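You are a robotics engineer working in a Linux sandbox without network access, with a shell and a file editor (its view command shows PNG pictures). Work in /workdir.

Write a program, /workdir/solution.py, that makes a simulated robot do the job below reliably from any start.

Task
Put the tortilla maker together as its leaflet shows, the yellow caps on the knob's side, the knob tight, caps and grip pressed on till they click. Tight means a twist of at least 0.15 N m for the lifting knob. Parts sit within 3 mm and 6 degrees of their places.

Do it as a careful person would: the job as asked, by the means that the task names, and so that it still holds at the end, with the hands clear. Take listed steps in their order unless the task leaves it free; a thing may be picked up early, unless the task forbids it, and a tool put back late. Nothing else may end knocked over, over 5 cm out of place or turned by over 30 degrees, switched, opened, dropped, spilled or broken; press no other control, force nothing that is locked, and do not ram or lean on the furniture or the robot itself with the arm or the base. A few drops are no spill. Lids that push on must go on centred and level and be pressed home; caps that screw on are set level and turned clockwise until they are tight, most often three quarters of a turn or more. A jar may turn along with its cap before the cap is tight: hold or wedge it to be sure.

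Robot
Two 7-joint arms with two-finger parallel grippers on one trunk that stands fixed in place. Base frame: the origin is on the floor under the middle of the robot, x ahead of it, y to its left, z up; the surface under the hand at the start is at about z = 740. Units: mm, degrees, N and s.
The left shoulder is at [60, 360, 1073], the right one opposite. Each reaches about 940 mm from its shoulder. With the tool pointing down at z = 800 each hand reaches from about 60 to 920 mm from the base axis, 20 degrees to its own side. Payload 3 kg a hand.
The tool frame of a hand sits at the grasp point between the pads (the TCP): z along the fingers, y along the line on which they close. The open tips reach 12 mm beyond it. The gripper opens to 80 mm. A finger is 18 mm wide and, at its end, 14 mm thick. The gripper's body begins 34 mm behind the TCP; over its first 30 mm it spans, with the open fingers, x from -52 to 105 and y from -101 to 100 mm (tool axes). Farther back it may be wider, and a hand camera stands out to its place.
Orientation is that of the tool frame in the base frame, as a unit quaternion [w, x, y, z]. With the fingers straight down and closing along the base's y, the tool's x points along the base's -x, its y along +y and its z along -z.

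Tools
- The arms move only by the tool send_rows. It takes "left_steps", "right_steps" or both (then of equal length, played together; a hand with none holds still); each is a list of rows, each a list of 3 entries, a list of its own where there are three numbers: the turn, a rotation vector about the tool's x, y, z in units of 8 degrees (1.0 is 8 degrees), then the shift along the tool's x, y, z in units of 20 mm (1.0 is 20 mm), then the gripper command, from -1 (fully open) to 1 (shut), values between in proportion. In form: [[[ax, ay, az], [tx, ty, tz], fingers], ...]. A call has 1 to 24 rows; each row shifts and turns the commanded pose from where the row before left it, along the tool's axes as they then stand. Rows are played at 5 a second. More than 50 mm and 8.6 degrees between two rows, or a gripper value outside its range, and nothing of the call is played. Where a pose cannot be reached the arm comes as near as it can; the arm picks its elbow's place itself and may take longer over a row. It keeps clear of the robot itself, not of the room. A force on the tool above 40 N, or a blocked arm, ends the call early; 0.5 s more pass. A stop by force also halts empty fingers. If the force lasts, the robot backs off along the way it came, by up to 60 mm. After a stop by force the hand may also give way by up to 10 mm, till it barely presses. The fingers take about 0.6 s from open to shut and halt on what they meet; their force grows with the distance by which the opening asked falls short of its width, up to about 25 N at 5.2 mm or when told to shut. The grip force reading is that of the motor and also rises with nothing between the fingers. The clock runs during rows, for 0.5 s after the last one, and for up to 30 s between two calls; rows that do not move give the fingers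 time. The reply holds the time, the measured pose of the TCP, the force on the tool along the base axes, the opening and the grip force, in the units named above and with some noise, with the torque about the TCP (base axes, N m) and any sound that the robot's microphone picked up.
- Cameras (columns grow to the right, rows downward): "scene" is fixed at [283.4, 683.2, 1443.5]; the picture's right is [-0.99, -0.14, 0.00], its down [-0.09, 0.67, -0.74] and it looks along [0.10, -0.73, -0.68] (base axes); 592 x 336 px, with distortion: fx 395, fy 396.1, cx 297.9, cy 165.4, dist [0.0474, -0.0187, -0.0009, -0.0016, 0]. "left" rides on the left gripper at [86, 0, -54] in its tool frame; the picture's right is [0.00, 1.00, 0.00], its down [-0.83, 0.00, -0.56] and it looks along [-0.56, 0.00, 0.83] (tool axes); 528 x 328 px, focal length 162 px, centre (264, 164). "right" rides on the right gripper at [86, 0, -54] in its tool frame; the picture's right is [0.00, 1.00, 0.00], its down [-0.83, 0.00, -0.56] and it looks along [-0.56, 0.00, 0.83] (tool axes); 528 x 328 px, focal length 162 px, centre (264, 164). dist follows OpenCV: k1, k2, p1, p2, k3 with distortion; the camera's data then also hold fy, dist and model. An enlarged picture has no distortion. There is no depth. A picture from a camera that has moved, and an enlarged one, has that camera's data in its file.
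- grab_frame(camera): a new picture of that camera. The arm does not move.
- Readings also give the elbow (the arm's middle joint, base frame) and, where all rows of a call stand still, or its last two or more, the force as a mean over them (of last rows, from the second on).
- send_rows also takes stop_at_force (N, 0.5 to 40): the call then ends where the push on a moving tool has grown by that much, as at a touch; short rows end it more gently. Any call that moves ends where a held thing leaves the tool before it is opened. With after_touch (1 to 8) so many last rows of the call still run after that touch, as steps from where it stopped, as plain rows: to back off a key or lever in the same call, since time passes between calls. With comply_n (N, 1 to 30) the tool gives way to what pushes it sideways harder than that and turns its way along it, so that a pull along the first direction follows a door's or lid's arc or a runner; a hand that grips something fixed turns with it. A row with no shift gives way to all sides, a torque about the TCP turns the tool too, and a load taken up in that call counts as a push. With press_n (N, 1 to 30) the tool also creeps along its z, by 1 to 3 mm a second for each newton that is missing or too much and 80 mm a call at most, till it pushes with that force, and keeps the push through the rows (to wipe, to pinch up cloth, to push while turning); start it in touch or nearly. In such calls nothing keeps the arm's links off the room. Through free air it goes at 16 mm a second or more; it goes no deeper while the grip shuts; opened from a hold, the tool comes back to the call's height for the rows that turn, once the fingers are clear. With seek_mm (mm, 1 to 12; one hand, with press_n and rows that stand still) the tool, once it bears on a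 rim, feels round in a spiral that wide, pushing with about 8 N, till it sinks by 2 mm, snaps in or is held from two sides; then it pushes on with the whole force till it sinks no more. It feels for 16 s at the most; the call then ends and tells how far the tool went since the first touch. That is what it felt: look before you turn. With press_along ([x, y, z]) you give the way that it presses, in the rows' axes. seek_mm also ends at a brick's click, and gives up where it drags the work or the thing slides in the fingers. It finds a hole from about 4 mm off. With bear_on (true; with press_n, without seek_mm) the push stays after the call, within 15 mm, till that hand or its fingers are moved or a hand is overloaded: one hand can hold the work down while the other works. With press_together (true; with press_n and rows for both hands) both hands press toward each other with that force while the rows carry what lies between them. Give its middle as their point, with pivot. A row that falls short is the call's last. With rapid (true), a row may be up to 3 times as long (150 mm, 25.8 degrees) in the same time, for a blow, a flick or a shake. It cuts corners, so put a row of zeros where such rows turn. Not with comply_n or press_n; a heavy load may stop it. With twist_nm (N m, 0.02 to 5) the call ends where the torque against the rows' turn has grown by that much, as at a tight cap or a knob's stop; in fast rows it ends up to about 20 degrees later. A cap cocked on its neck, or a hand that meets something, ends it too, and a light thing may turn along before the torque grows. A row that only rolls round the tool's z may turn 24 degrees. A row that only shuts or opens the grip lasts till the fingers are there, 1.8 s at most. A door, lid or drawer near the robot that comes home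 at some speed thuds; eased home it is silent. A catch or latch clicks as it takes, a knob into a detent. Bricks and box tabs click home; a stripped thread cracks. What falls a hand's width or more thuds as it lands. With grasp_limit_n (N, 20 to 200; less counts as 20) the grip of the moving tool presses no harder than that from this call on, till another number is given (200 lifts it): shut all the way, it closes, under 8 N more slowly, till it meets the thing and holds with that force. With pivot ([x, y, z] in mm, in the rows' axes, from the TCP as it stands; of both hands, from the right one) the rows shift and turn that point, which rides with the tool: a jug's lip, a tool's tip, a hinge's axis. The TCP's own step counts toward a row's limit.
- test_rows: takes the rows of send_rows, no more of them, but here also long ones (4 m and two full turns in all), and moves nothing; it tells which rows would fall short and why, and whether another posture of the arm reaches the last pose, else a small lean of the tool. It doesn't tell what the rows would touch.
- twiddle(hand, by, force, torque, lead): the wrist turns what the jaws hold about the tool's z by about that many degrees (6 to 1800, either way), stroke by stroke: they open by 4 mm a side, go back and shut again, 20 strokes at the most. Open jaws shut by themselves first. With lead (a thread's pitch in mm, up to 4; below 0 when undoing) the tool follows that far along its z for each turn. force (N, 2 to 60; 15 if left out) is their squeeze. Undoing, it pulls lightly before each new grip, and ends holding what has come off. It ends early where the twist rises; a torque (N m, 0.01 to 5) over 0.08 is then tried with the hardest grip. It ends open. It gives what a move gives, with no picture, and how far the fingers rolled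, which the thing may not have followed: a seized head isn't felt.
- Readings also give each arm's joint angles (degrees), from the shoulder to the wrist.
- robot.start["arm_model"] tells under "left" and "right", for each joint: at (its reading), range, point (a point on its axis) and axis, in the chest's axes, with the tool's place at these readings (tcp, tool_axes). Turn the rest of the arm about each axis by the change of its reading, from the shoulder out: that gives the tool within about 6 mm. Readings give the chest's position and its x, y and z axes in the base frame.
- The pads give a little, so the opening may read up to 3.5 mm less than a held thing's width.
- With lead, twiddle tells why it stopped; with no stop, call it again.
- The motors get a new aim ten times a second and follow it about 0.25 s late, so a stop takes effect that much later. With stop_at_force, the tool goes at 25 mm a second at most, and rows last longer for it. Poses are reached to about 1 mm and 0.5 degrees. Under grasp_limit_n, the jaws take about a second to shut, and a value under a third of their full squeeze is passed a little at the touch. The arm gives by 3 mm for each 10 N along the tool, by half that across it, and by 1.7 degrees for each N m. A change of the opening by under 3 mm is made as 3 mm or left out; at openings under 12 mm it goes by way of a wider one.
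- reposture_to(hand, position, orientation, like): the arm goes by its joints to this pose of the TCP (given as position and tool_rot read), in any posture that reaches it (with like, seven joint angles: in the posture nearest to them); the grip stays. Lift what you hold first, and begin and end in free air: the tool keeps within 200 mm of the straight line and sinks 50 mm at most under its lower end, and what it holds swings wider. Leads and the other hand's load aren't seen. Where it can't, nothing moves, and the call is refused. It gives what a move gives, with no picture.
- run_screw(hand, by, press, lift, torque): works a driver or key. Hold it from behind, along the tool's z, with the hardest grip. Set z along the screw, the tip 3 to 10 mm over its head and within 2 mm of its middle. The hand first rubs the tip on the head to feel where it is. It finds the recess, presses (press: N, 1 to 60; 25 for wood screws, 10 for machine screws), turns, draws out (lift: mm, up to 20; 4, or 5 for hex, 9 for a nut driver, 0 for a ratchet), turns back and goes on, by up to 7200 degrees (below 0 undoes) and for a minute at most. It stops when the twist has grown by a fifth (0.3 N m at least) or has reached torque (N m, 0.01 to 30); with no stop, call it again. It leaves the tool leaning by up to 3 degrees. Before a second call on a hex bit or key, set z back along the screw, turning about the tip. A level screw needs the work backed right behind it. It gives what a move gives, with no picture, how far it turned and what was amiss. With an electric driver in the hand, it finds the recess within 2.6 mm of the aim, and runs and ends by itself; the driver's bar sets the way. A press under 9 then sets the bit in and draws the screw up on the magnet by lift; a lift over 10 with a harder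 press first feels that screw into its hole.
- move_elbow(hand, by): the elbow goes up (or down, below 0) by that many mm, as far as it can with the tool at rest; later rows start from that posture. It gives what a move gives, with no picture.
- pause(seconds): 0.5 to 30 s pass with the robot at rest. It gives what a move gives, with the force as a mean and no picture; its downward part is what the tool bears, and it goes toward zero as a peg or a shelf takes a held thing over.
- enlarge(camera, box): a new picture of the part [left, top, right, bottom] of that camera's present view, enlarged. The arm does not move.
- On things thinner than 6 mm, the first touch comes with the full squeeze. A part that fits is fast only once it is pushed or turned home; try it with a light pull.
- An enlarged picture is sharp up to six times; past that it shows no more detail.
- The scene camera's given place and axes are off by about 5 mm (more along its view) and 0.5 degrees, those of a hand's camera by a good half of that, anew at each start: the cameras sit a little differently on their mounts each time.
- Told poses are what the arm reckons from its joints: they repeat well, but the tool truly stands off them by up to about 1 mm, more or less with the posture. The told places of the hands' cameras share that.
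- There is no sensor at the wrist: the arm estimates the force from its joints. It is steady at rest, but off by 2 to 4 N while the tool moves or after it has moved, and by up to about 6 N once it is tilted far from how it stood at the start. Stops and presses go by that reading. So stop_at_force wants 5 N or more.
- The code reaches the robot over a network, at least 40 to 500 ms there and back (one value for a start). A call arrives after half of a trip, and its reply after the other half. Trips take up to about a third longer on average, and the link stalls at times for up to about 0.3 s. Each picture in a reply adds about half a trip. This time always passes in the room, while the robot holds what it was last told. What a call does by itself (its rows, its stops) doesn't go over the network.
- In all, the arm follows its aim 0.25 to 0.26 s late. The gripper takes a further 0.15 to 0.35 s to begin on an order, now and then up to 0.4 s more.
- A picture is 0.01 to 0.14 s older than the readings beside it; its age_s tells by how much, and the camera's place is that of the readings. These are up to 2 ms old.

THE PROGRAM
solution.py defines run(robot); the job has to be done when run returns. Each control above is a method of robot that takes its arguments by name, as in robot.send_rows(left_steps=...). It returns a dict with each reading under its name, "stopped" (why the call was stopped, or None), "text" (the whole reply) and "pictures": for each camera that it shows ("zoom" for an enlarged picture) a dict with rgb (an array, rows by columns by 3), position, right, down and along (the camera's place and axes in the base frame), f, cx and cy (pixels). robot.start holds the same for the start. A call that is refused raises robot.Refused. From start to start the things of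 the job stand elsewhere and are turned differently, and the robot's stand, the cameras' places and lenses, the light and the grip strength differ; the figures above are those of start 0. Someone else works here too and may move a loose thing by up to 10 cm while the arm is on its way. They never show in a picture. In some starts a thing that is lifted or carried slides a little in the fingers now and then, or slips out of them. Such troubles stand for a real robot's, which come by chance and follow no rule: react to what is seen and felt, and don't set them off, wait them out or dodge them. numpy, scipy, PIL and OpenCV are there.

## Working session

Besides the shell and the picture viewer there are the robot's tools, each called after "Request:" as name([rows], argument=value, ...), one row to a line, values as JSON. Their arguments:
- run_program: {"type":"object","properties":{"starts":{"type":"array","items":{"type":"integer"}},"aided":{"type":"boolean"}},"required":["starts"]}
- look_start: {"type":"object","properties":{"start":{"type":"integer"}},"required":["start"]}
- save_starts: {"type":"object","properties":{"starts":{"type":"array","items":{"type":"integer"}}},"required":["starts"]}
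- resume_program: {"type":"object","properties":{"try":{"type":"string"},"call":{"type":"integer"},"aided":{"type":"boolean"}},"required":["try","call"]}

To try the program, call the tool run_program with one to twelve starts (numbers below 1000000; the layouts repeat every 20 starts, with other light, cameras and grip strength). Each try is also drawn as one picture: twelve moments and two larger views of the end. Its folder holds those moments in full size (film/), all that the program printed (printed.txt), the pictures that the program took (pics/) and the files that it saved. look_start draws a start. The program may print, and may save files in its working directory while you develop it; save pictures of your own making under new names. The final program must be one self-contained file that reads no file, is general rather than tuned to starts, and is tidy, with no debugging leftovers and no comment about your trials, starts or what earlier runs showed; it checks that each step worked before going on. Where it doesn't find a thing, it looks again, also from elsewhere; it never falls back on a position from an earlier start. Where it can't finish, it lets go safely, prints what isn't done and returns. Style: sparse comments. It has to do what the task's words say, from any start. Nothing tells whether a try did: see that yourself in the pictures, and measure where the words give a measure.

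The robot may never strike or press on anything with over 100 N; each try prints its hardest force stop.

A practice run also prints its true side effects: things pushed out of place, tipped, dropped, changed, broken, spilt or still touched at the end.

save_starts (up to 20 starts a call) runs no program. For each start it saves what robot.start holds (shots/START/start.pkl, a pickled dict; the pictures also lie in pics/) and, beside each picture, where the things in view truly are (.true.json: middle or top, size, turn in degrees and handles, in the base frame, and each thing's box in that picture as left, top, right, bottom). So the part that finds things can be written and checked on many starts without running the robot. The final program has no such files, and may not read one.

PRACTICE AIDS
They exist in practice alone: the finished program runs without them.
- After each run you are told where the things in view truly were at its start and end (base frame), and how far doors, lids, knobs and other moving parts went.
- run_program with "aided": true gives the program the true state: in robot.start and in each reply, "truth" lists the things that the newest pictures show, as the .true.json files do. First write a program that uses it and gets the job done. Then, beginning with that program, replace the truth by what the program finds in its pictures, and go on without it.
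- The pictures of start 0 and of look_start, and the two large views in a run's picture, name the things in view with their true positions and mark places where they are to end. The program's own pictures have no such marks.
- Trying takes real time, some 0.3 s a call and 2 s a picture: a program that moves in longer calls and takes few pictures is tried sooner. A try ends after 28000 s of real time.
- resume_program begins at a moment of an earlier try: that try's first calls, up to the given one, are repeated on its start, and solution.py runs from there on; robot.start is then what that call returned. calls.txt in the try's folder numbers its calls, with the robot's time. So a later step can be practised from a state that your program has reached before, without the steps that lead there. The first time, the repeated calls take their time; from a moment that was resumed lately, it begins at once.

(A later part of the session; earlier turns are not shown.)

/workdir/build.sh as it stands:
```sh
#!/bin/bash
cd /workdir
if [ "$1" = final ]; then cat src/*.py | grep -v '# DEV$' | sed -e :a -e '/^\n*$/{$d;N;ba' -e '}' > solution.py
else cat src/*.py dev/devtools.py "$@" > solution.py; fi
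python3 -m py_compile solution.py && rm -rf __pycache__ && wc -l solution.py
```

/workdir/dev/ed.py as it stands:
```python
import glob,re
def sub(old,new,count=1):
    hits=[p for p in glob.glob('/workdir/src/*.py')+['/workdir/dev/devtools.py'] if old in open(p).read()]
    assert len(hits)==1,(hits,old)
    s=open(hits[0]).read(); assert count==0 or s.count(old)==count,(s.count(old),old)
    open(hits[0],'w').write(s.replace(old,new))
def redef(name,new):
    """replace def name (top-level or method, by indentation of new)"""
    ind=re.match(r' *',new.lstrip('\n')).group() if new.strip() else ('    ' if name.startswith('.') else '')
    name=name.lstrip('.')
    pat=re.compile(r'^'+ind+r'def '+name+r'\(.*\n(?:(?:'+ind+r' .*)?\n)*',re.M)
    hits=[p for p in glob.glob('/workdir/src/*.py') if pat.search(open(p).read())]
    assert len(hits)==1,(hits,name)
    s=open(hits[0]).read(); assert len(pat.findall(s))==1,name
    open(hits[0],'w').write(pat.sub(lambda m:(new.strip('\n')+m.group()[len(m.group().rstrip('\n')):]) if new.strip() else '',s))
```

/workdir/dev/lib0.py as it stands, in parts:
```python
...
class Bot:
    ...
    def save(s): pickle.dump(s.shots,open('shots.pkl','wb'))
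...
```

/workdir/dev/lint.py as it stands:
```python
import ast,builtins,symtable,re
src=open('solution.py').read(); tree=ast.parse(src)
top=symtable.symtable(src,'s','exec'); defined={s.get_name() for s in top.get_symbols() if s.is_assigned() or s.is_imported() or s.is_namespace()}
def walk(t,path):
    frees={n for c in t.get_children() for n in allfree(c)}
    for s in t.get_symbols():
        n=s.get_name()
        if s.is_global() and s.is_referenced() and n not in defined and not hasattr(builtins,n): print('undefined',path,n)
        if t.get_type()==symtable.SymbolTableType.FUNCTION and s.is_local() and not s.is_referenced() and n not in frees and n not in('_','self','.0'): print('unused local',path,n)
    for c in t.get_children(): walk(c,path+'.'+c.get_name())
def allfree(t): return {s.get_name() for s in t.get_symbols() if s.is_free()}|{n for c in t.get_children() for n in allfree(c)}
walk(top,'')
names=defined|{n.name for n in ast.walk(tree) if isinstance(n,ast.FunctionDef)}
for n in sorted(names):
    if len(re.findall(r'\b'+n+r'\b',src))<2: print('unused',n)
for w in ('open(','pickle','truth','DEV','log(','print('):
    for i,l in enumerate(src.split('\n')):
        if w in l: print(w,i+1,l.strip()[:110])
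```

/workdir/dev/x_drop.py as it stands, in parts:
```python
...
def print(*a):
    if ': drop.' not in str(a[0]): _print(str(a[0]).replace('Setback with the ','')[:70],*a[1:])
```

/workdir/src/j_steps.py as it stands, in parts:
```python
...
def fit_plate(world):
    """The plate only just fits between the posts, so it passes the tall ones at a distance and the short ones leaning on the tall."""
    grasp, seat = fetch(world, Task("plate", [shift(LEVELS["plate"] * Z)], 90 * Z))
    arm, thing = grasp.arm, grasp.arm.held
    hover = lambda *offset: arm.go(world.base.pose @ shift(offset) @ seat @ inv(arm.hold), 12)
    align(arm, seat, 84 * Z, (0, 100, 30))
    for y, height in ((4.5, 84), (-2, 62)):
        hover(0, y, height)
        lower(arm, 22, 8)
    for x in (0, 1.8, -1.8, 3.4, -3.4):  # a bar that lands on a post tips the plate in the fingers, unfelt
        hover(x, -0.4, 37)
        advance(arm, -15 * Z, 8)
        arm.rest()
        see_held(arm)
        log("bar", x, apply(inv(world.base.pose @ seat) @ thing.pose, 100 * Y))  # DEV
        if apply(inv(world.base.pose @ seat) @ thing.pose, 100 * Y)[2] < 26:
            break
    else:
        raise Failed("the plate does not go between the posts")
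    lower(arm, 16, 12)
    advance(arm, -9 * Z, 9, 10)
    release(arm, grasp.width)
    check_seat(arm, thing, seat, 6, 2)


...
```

```bash
cd /workdir && cat > /tmp/e.py <<'E'
from ed import *
sub("for x in (0, 1.8, -1.8, 3.4, -3.4):  # a bar", "for x in (0, 0, 1.6, -1.6, 3.2, -3.2):  # a bar")
E
PYTHONPATH=dev python3 /tmp/e.py; grep -n "a bar that lands" src/*.py; grep -h " bar " runs/*/log.txt | awk '{$1="";$2="";$3="";print}' | tail -50; echo "[('078_start310',8)]" > dev/want.txt; echo "END=9" > /tmp/end.py; ./build.sh dev/x_a.py dev/x_b.py /tmp/end.py; cat dev/x_a.py dev/x_b.py; ls runs/078_start310 | head -40
```

```text
src/j_steps.py:110:    for x in (0, 0, 1.6, -1.6, 3.2, -3.2):  # a bar that lands on a post tips the plate in the fingers, unfelt
   bar 0 [-0.04 99.88 21.16]
   bar 0 [ 0.52 99.45 21.65]
   bar 0 [ -0.74 100.64 29.97]
   bar 1.80 [ 1.74 101.2 30.47]
   bar -1.80 [-0.8 99. 20.63]
   bar 0 [ 1.13 100.08 21.48]
   bar 0 [ 0.39 99.05 21.78]
   bar 0 [ -0.16 100.19 21.93]
   bar 0 [ 0.55 99.8 22.22]
   bar 0 [ 1.08 99.45 21.42]
   bar 0 [-0.25 99.78 22.82]
   bar 0 [ 0.93 99.57 21.5 ]
   bar 0 [ -0.45 100.41 21.23]
   bar 0 [-0.1 99.45 21.12]
   bar 0 [ 0.9 100.1 21.13]
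   bar 0 [ 0.01 99.18 21.23]
   bar 0 [ 0.67 99.6 22.38]
   bar 0 [ 0.25 99.79 21.22]
   bar 0 [ 1.41 99.22 21.79]
   bar 0 [ 0.31 100.38 21.71]
   bar 0 [ -0.38 100.57 21.93]
   bar 0 [ 0.04 100.06 22.53]
   bar 0 [ 0.11 100.11 20.95]
   bar 0 [ 0.44 99.51 21.41]
   bar 0 [ 0.5 99.08 21.35]
   bar 0 [-0.09 99.16 21.56]
   bar 0 [-0.91 99.06 20.75]
   bar 0 [ 0.15 99.58 22.14]
   bar 0 [-0.62 99.56 21.4 ]
   bar 0 [ 0.31 101.37 22.26]
   bar 0 [ 0.65 98.85 20.41]
   bar 0 [ 0.2 99.1 21.9]
   bar 0 [ -0.29 100.24 20.66]
   bar 0 [ 0.13 99.35 21.66]
   bar 0 [ 0.18 100.44 21.09]
   bar 0 [-0.05 99.37 21.88]
   bar 0 [-0.35 99.54 21.84]
   bar 0 [ 0.21 100.15 21.67]
   bar 0 [-0.3 99.27 21.52]
   bar 0 [ 0.59 99.51 21.81]
   bar 0 [ 0.23 99.16 22.29]
   bar 0 [-0.13 99.38 21.37]
   bar 0 [ -1.46 101.03 29.57]
   bar 1.80 [ 1.57 105. 30.28]
   bar -1.80 [ -2.02 103.25 29.96]
   bar 3.40 [ 3.85 103.27 30.67]
   bar -3.40 [ -3.78 103.56 30.44]
   bar 0 [-0.38 99.94 21.59]
   bar 0 [-0.12 99.09 21.12]
   bar 0 [ -0.14 100.11 20.9 ]
2551 solution.py
STOP=False
WANT=[]
_run=run
def run(robot):
    try: _run(robot)
    except Halt: pass
    except Exception as e:
        log(traceback.format_exc()); print('CRASH',repr(e)[:100])
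TRIES=8

_cp=checkpoint
def checkpoint(world,name):
    _cp(world,name)
    if name==END: raise Halt()
WANT=eval(open('/workdir/dev/want.txt').read())
calls.txt
cp_0.pkl
cp_1.pkl
cp_2.pkl
cp_3.pkl
cp_4.pkl
cp_5.pkl
cp_6.pkl
cp_7.pkl
cp_8.pkl
cp_9.pkl
cp_f303.pkl
film
film.png
fit_0101_001_liner.jpg
fit_0107_002_liner.jpg
fit_0112_003_liner.jpg
fit_0112_004_base.jpg
fit_0116_005_liner.jpg
fit_0116_006_base.jpg
fit_0134_007_base.jpg
fit_0134_008_liner.jpg
fit_0140_009_short.jpg
fit_0140_010_short.jpg
fit_0146_011_short.jpg
fit_0146_012_short.jpg
fit_0152_013_short.jpg
fit_0152_014_short.jpg
fit_0152_015_base.jpg
fit_0157_016_short.jpg
fit_0157_017_short.jpg
fit_0157_018_base.jpg
fit_0166_019_base.jpg
fit_0166_020_short.jpg
fit_0170_021_short.jpg
fit_0170_022_short.jpg
fit_0176_023_short.jpg
fit_0176_024_short.jpg
fit_0182_025_short.jpg
fit_0182_026_short.jpg
```

```bash
cd /workdir && sed -n 84,125p runs/078_start310/log.txt; ls runs/078_start310 | grep -E "fit_0(28|29|30)"; grep -n "def see_held" -A32 src/*.py | cut -d- -f3-; grep -n '"plate"' -B1 -A8 src/c_parts.py | head -80
```

```text
[262 328s r388] advance [  0.  -0. -25.] moved [ -0.5   0.  -25.3] left -0.30 [-0.4 -0.9  1.2] False
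[263 329s r389] closed 29.90 29.2 [-1.4 -1.3  1.6]
[273 338s r400] align plate daim [ 1.12  1.09 -6.07] 0.30 hold [-5.35  0.25 37.09] base [ 530.33 -169.74  739.05] [ -0.    -0.   -93.66]
[278 340s r404] align plate daim [-0.02 -0.04  0.01] 0.02 hold [-5.35  0.25 37.1 ] base [ 530.33 -169.8   739.05] [  0.    -0.   -93.66]
[281 344s r409] advance [ -0.  -0. -22.] moved [  0.   -0.2 -22. ] left 0.00 [-0.9  0.1 -2.5] False
[283 347s r414] advance [ -0.  -0. -22.] moved [  0.3  -0.1 -21.6] left 0.40 [-0.5 -0.9 -3.4] False
[285 350s r418] advance [ -0.  -0. -15.] moved [ -0.5   0.4 -14.4] left 0.60 [-2.9 -0.9  0.8] False
[287 350s r420] bar 0 [ -1.46 101.03  29.57]
[289 354s r426] advance [ -0.  -0. -15.] moved [ -0.5   0.3 -14. ] left 1.00 [-3.6  0.6  0.1] False
[291 355s r429] bar 1.80 [  1.57 105.    30.28]
[293 359s r436] advance [ -0.  -0. -15.] moved [ -0.5   0.6 -14.8] left 0.20 [-0.6  1.2 -0.3] False
[295 360s r438] bar -1.80 [ -2.02 103.25  29.96]
[297 364s r445] advance [ -0.  -0. -15.] moved [ -0.1   0.3 -13.3] left 1.70 [-1.5 -0.1  0.1] False
[299 364s r447] bar 3.40 [  3.85 103.27  30.67]
[301 368s r455] advance [ -0.  -0. -15.] moved [ -0.7   0.7 -14. ] left 1.00 [-2.1 -1.2 -0.7] False
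[303 369s r457] bar -3.40 [ -3.78 103.56  30.44]
[303 369s r457] FAILED Failed('the plate does not go between the posts') 
  Traceback (most recent call last):
    File "solution.py", line 2423, in persist
      step(world, *arguments)
      ~~~~^^^^^^^^^^^^^^^^^^^
    File "solution.py", line 2077, in fit_plate
      raise Failed("the plate does not go between the posts")
  <run_path>.Failed: the plate does not go between the posts
  
[303 369s r457] CHECKPOINT f303
[314 386s r479] advance [-0.  -0.  -7.5] moved [-0.5  0.  -7.5] left 0.00 [-0.6  0.6 -0.3] False
[368 426s r509] follow_base 0.88 0.44 0.01
[368 426s r510] take plate right [551.82  56.24 761.52] 1.73 [127.28 127.28  -0.  ]
[373 434s r514]    weak fit fit_0373_069_plate 0.55
[373 434s r514] inspect plate [(0.55, 299)] [-1.79  0.69  0.5 ] 0.17
[375 438s r516] advance [  0.   0. -25.] moved [  0.9   0.2 -25.3] left -0.30 [0.8 1.6 1.3] False
[376 439s r516] closed 29.90 28.8 [0.1 1.3 1.2]
[387 449s r531] align plate daim [-0.07  0.48 -5.91] 0.11 hold [-5.37  0.26 36.7 ] base [ 530.37 -169.81  739.05] [  0.     0.   -93.66]
[392 451s r533] align plate daim [-0.01 -0.04 -0.03] 0.02 hold [-5.36  0.26 36.67] base [ 530.37 -169.85  739.05] [  0.    -0.   -93.66]
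[395 456s r537] advance [ -0.  -0. -22.] moved [  0.8   1.  -22.3] left -0.30 [-0.4 -1.1 -3.1] False
[397 458s r541] advance [ -0.  -0. -22.] moved [  0.5   0.1 -21.8] left 0.20 [ 0.9 -2.7 -2.4] False
[399 461s r544] advance [ -0.  -0. -15.] moved [  0.1  -0.2 -15. ] left 0.00 [ 2.  -1.7 -2.4] False
[401 462s r545] bar 0 [-0.38 99.94 21.59]
[402 464s r547] advance [ -0.  -0. -16.] moved [  0.1  -0.3 -16.2] left -0.20 [-0.1 -0.4 -2. ] False
[403 465s r550] advance [-0. -0. -9.] moved [ 0.1  0.4 -6.1] left 2.90 [-1.2 -1.7  5.9] False
[409 470s r554] check plate 0.80 [-0.12 -0.39 -0.86] [0.05 0.36 0.16]
fit_0287_063_plate.jpg
fit_0291_064_plate.jpg
fit_0295_065_plate.jpg
fit_0299_066_plate.jpg
fit_0303_067_plate.jpg
src/g_look.py:183:def see_held(arm, views=None):
    """Measures how the part sits in the fingers. Its tilt is only taken up where it has clearly changed."""
    world, thing, freedom = arm.world, arm.held, (3, 1, 3, 1, 5, 1)
    views = views or [arm.look(apply(arm.pose @ arm.hold, thing.shape.skin))]
    tool = views[-1].hand.pose
    thing.pose = tool @ arm.hold
    T, score = refit(world, views, thing, freedom, tool)
    if score < 0.7:
        wide = views + [arm.look(np.vstack([near(point, 25) for point in thing.points[::9]]))]
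        moves = moves_about(tool, span(14, 2), 0, span(14, 2), 0, span(60, 3), 0)
        best = moves[np.argsort(-sweep(wide, thing.shape, thing.pose, moves, 1))[:3]]
        others = [refit(world, wide, thing, freedom, tool, move @ thing.pose) for move in best]
        T, score = max([(T, score)] + others, key=lambda r: r[1] + 0.04 * (r[0] is T))
    if score < 0.45:
        raise Failed(f"the {thing.kind} does not sit in the fingers as it should")
    if thing.kind in STUBBY and angle(T, thing.pose) < 3:
        T = refit(world, views, thing, (3, 1, 3, 0, 0, 0), tool, shift(T[:3, 3] - thing.pose[:3, 3]) @ thing.pose)[0]
    if thing.kind == "pin" and hides_tip(arm, arm.hold):
        log("blind", score, refit(world, views, thing, (1, 1, 3, 0, 0, 1), tool)[1], angle(T, thing.pose))  # DEV
        T = max((T, score - 0.08), refit(world, views, thing, (1, 1, 3, 0, 0, 1), tool), key=lambda r: r[1])[0]
    thing.pose, arm.hold = T, inv(tool) @ T


100-    "base": base_shape(), "liner": liner_shape(), "short post": post_shape(66), "tall post": post_shape(90),
101:    "plate": plate_shape(), "lever": lever_shape(), "pin": pin_shape(), "holder": holder_shape(), "leaflet": leaflet_shape(),
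102-    "cap": Shape(1.2).rod((0, 0, 0), X, 17.4, 8.95).circle((0, 0, 0), -X, 3.85, hole=True, weight=0.5),
103-    "grip": Shape(2).rod((0, 0, 0), X, 54, 13).circle((0, 0, 0), -X, 8.1, hole=True).circle((60, 0, 0), X, 8.7),
104-    "knob": Shape(1.5).rod((0, 0, 0), Z, 10, 9.9, (True, False)).rod((0, 0, 14), Z, 10, 14).circle((0, 0, 28), Z, 9, weight=0.3),
105-}
106-ON_REST = [("grip", shift(-30, 39, 19))] + [(kind, shift(x, y, 15)) for kind, x in (("pin", -90), ("cap", 43)) for y in (-43, -3)]
107-SHAPES["rest"] = rest_shape()
108-CLOSE_UP = {"pin": pin_shape(0.3)}  # from close by, the glint on the shaft outshines its edges
109-ROUND = {"pin": X, "cap": X, "grip": X, "knob": Z}
```

```bash
cd /workdir && python3 - <<'E'
from PIL import Image
import glob
fs=sorted(glob.glob('runs/078_start310/fit_028*')+glob.glob('runs/078_start310/fit_029*'))[:4]
ims=[Image.open(f) for f in fs]; print(fs,[i.size for i in ims])
w=700
ims=[i.resize((w,int(i.height*w/i.width))) for i in ims]
h=max(i.height for i in ims)
o=Image.new('RGB',(2*w,2*h))
for k,i in enumerate(ims): o.paste(i,((k%2)*w,(k//2)*h))
o.save('view/out.png')
E
grep -n "def plate_shape" -A14 src/c_parts.py; grep -n "def post_shape" -A10 src/c_parts.py
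```

```text
['runs/078_start310/fit_0287_063_plate.jpg', 'runs/078_start310/fit_0291_064_plate.jpg', 'runs/078_start310/fit_0295_065_plate.jpg', 'runs/078_start310/fit_0299_066_plate.jpg'] [(528, 328), (528, 328), (528, 328), (528, 328)]
40:def plate_shape():
41-    shape = Shape(3).box((-80, -87, 0), (80, 86, 20), 0.8, skip=(-Z,)).box((-14.8, -81, 20), (14.8, 118, 45), 0.8)
42-    return cross_hole(shape, 14.8, 103, 33).rod((55, -51, 20), Z, 11, 2.5, (False, True))
43-
44-
45-def lever_shape():
46-    shape = Shape(3).box((-15, -118, 0), (15, 125, 22), 0.8).rod((0, 125, 11), Y, 24, 7, (False, True))
47-    return cross_hole(shape, 15, -103, 11)
48-
49-
50-def pin_shape(shaft_weight=1.0):
51-    shape = Shape(1.5).rod((1, 0, 0), X, 17, 9).rod((18, 0, 0), X, 72.3, 4, (False, True), shaft_weight)
52-    return shape.rod((90.3, 0, 0), X, 11, 2.8, (False, True))
53-
54-
35:def post_shape(height):
36-    shape = Shape(2).box((-10, -15, 16), (10, 15, height), 0.8).box((-7, -11, 0), (7, 11, 16), 0.3, skip=(Z,))
37-    return cross_hole(shape, 10, 0, height - 17)
38-
39-
40-def plate_shape():
41-    shape = Shape(3).box((-80, -87, 0), (80, 86, 20), 0.8, skip=(-Z,)).box((-14.8, -81, 20), (14.8, 118, 45), 0.8)
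42-    return cross_hole(shape, 14.8, 103, 33).rod((55, -51, 20), Z, 11, 2.5, (False, True))
43-
44-
45-def lever_shape():
```

View /workdir/view/out.png

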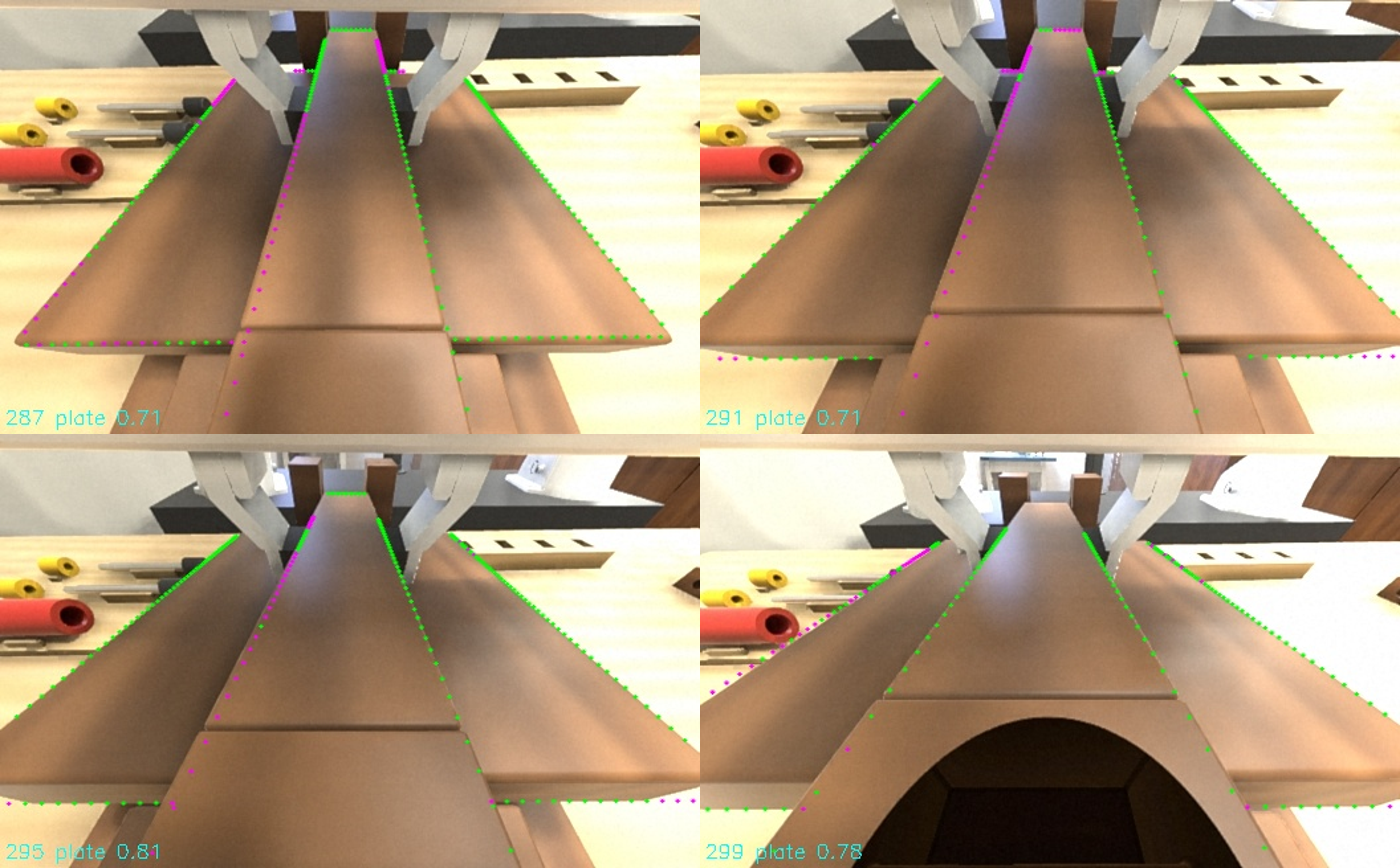

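```bash
cd /workdir && grep " bar " runs/*/log.txt | grep -v " bar 0 " | cut -c1-110; grep -h " bar 0 " runs/*/log.txt | wc -l; grep " bar 0 " runs/*/log.txt | tr -d '[]' | awk '$NF>26' | cut -c1-100
```

```text
runs/042_start101/log.txt:[353 447s r815] bar 1.80 [ 1.53 99.47 20.67]
runs/042_start102/log.txt:[299 394s r669] bar 1.80 [ 1.75 99.66 22.63]
runs/049_start224/log.txt:[520 707s r1126] bar 1.80 [  1.72 102.19  30.04]
runs/049_start224/log.txt:[524 712s r1137] bar -1.80 [ -1.77 101.32  30.3 ]
runs/049_start224/log.txt:[528 718s r1148] bar 3.40 [  3.84 102.54  30.45]
runs/049_start224/log.txt:[532 723s r1159] bar -3.40 [ -2.65 101.57  30.88]
runs/050_start237/log.txt:[1201 1759s r2464] bar 1.80 [  1.74 101.2   30.47]
runs/050_start237/log.txt:[1205 1767s r2480] bar -1.80 [-0.8  99.   20.63]
runs/078_start310/log.txt:[291 355s r429] bar 1.80 [  1.57 105.    30.28]
runs/078_start310/log.txt:[295 360s r438] bar -1.80 [ -2.02 103.25  29.96]
runs/078_start310/log.txt:[299 364s r447] bar 3.40 [  3.85 103.27  30.67]
runs/078_start310/log.txt:[303 369s r457] bar -3.40 [ -3.78 103.56  30.44]
95
runs/042_start101/log.txt:349 442s r807 bar 0  -0.55 101.65  29.19
runs/042_start102/log.txt:295 389s r660 bar 0  -0.57 101.64  30.37
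runs/049_start224/log.txt:516 702s r1114 bar 0   0.19 101.87  30.17
runs/050_start237/log.txt:1196 1753s r2448 bar 0  -0.74 100.64  29.97
runs/078_start310/log.txt:287 350s r420 bar 0  -1.46 101.03  29.57
```

```bash
cd /workdir && cat > /tmp/e.py <<'E'
from ed import *
sub("for x in (0, 0, 1.6, -1.6, 3.2, -3.2):  # a bar", "for x in (0, 0.8, -0.8, 1.8, -1.8):  # a bar")
E
PYTHONPATH=dev python3 /tmp/e.py; echo "[]" > dev/want.txt; ./build.sh final; python3 dev/lint.py | grep -v "unused local"; cp solution.py dev/final_v7.py; diff dev/final_v6.py dev/final_v7.py
```

```text
2410 solution.py
log( 428 return -np.diff(np.log(self.smooth + 3), axis=2)
log( 501 image = cv2.GaussianBlur(np.log(view.smooth + 25), (0, 0), max(sigma, 0.5))
print( 2396 print(f"Setback with {name}: {error}.")
print( 2405 print(f"Not done: {', '.join(step[0] for step in todo)}.")
print( 2410 print(f"The hands are not clear yet: {error}.")
935c935
<         good = (spare.min(1) > 6) & (rise > -50) & (np.abs(q[:, 2]) < 105) & (np.abs(swivel) < 0.75)
---
>         good = (spare.min(1) > 6) & (rise > -80) & (np.abs(q[:, 2]) < 105) & (np.abs(swivel) < 0.75)
1863,1864c1863,1864
<     ways = ways_out(world, thing)
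<     for (worth, point, way), arm, yaw, pitch in itertools.product(ways, world.arms.values(), range(0, 360, 30), span(24, 12)):
---
>     ways, pitches = ways_out(world, thing), (*span(24, 12), -42, 42)
>     for (worth, point, way), arm, yaw, pitch in itertools.product(ways, world.arms.values(), range(0, 360, 30), pitches):
1869c1869,1870
<             T = backed(pinch(np.r_[point[:2], height] + ahead * unit(way), heading(way) + yaw, pitch), 11)
---
>             T = pinch(np.r_[point[:2], height] + ahead * unit(way), heading(way) + yaw, pitch)
>             T = T @ shift(10 * T[2, 0], 0, -11)  # it is the fingertips' lower edge that touches
2047c2048
<     for x in (0, 1.8, -1.8, 3.4, -3.4):  # a bar that lands on a post tips the plate in the fingers, unfelt
---
>     for x in (0, 0.8, -0.8, 1.8, -1.8):  # a bar that lands on a post tips the plate in the fingers, unfelt
```

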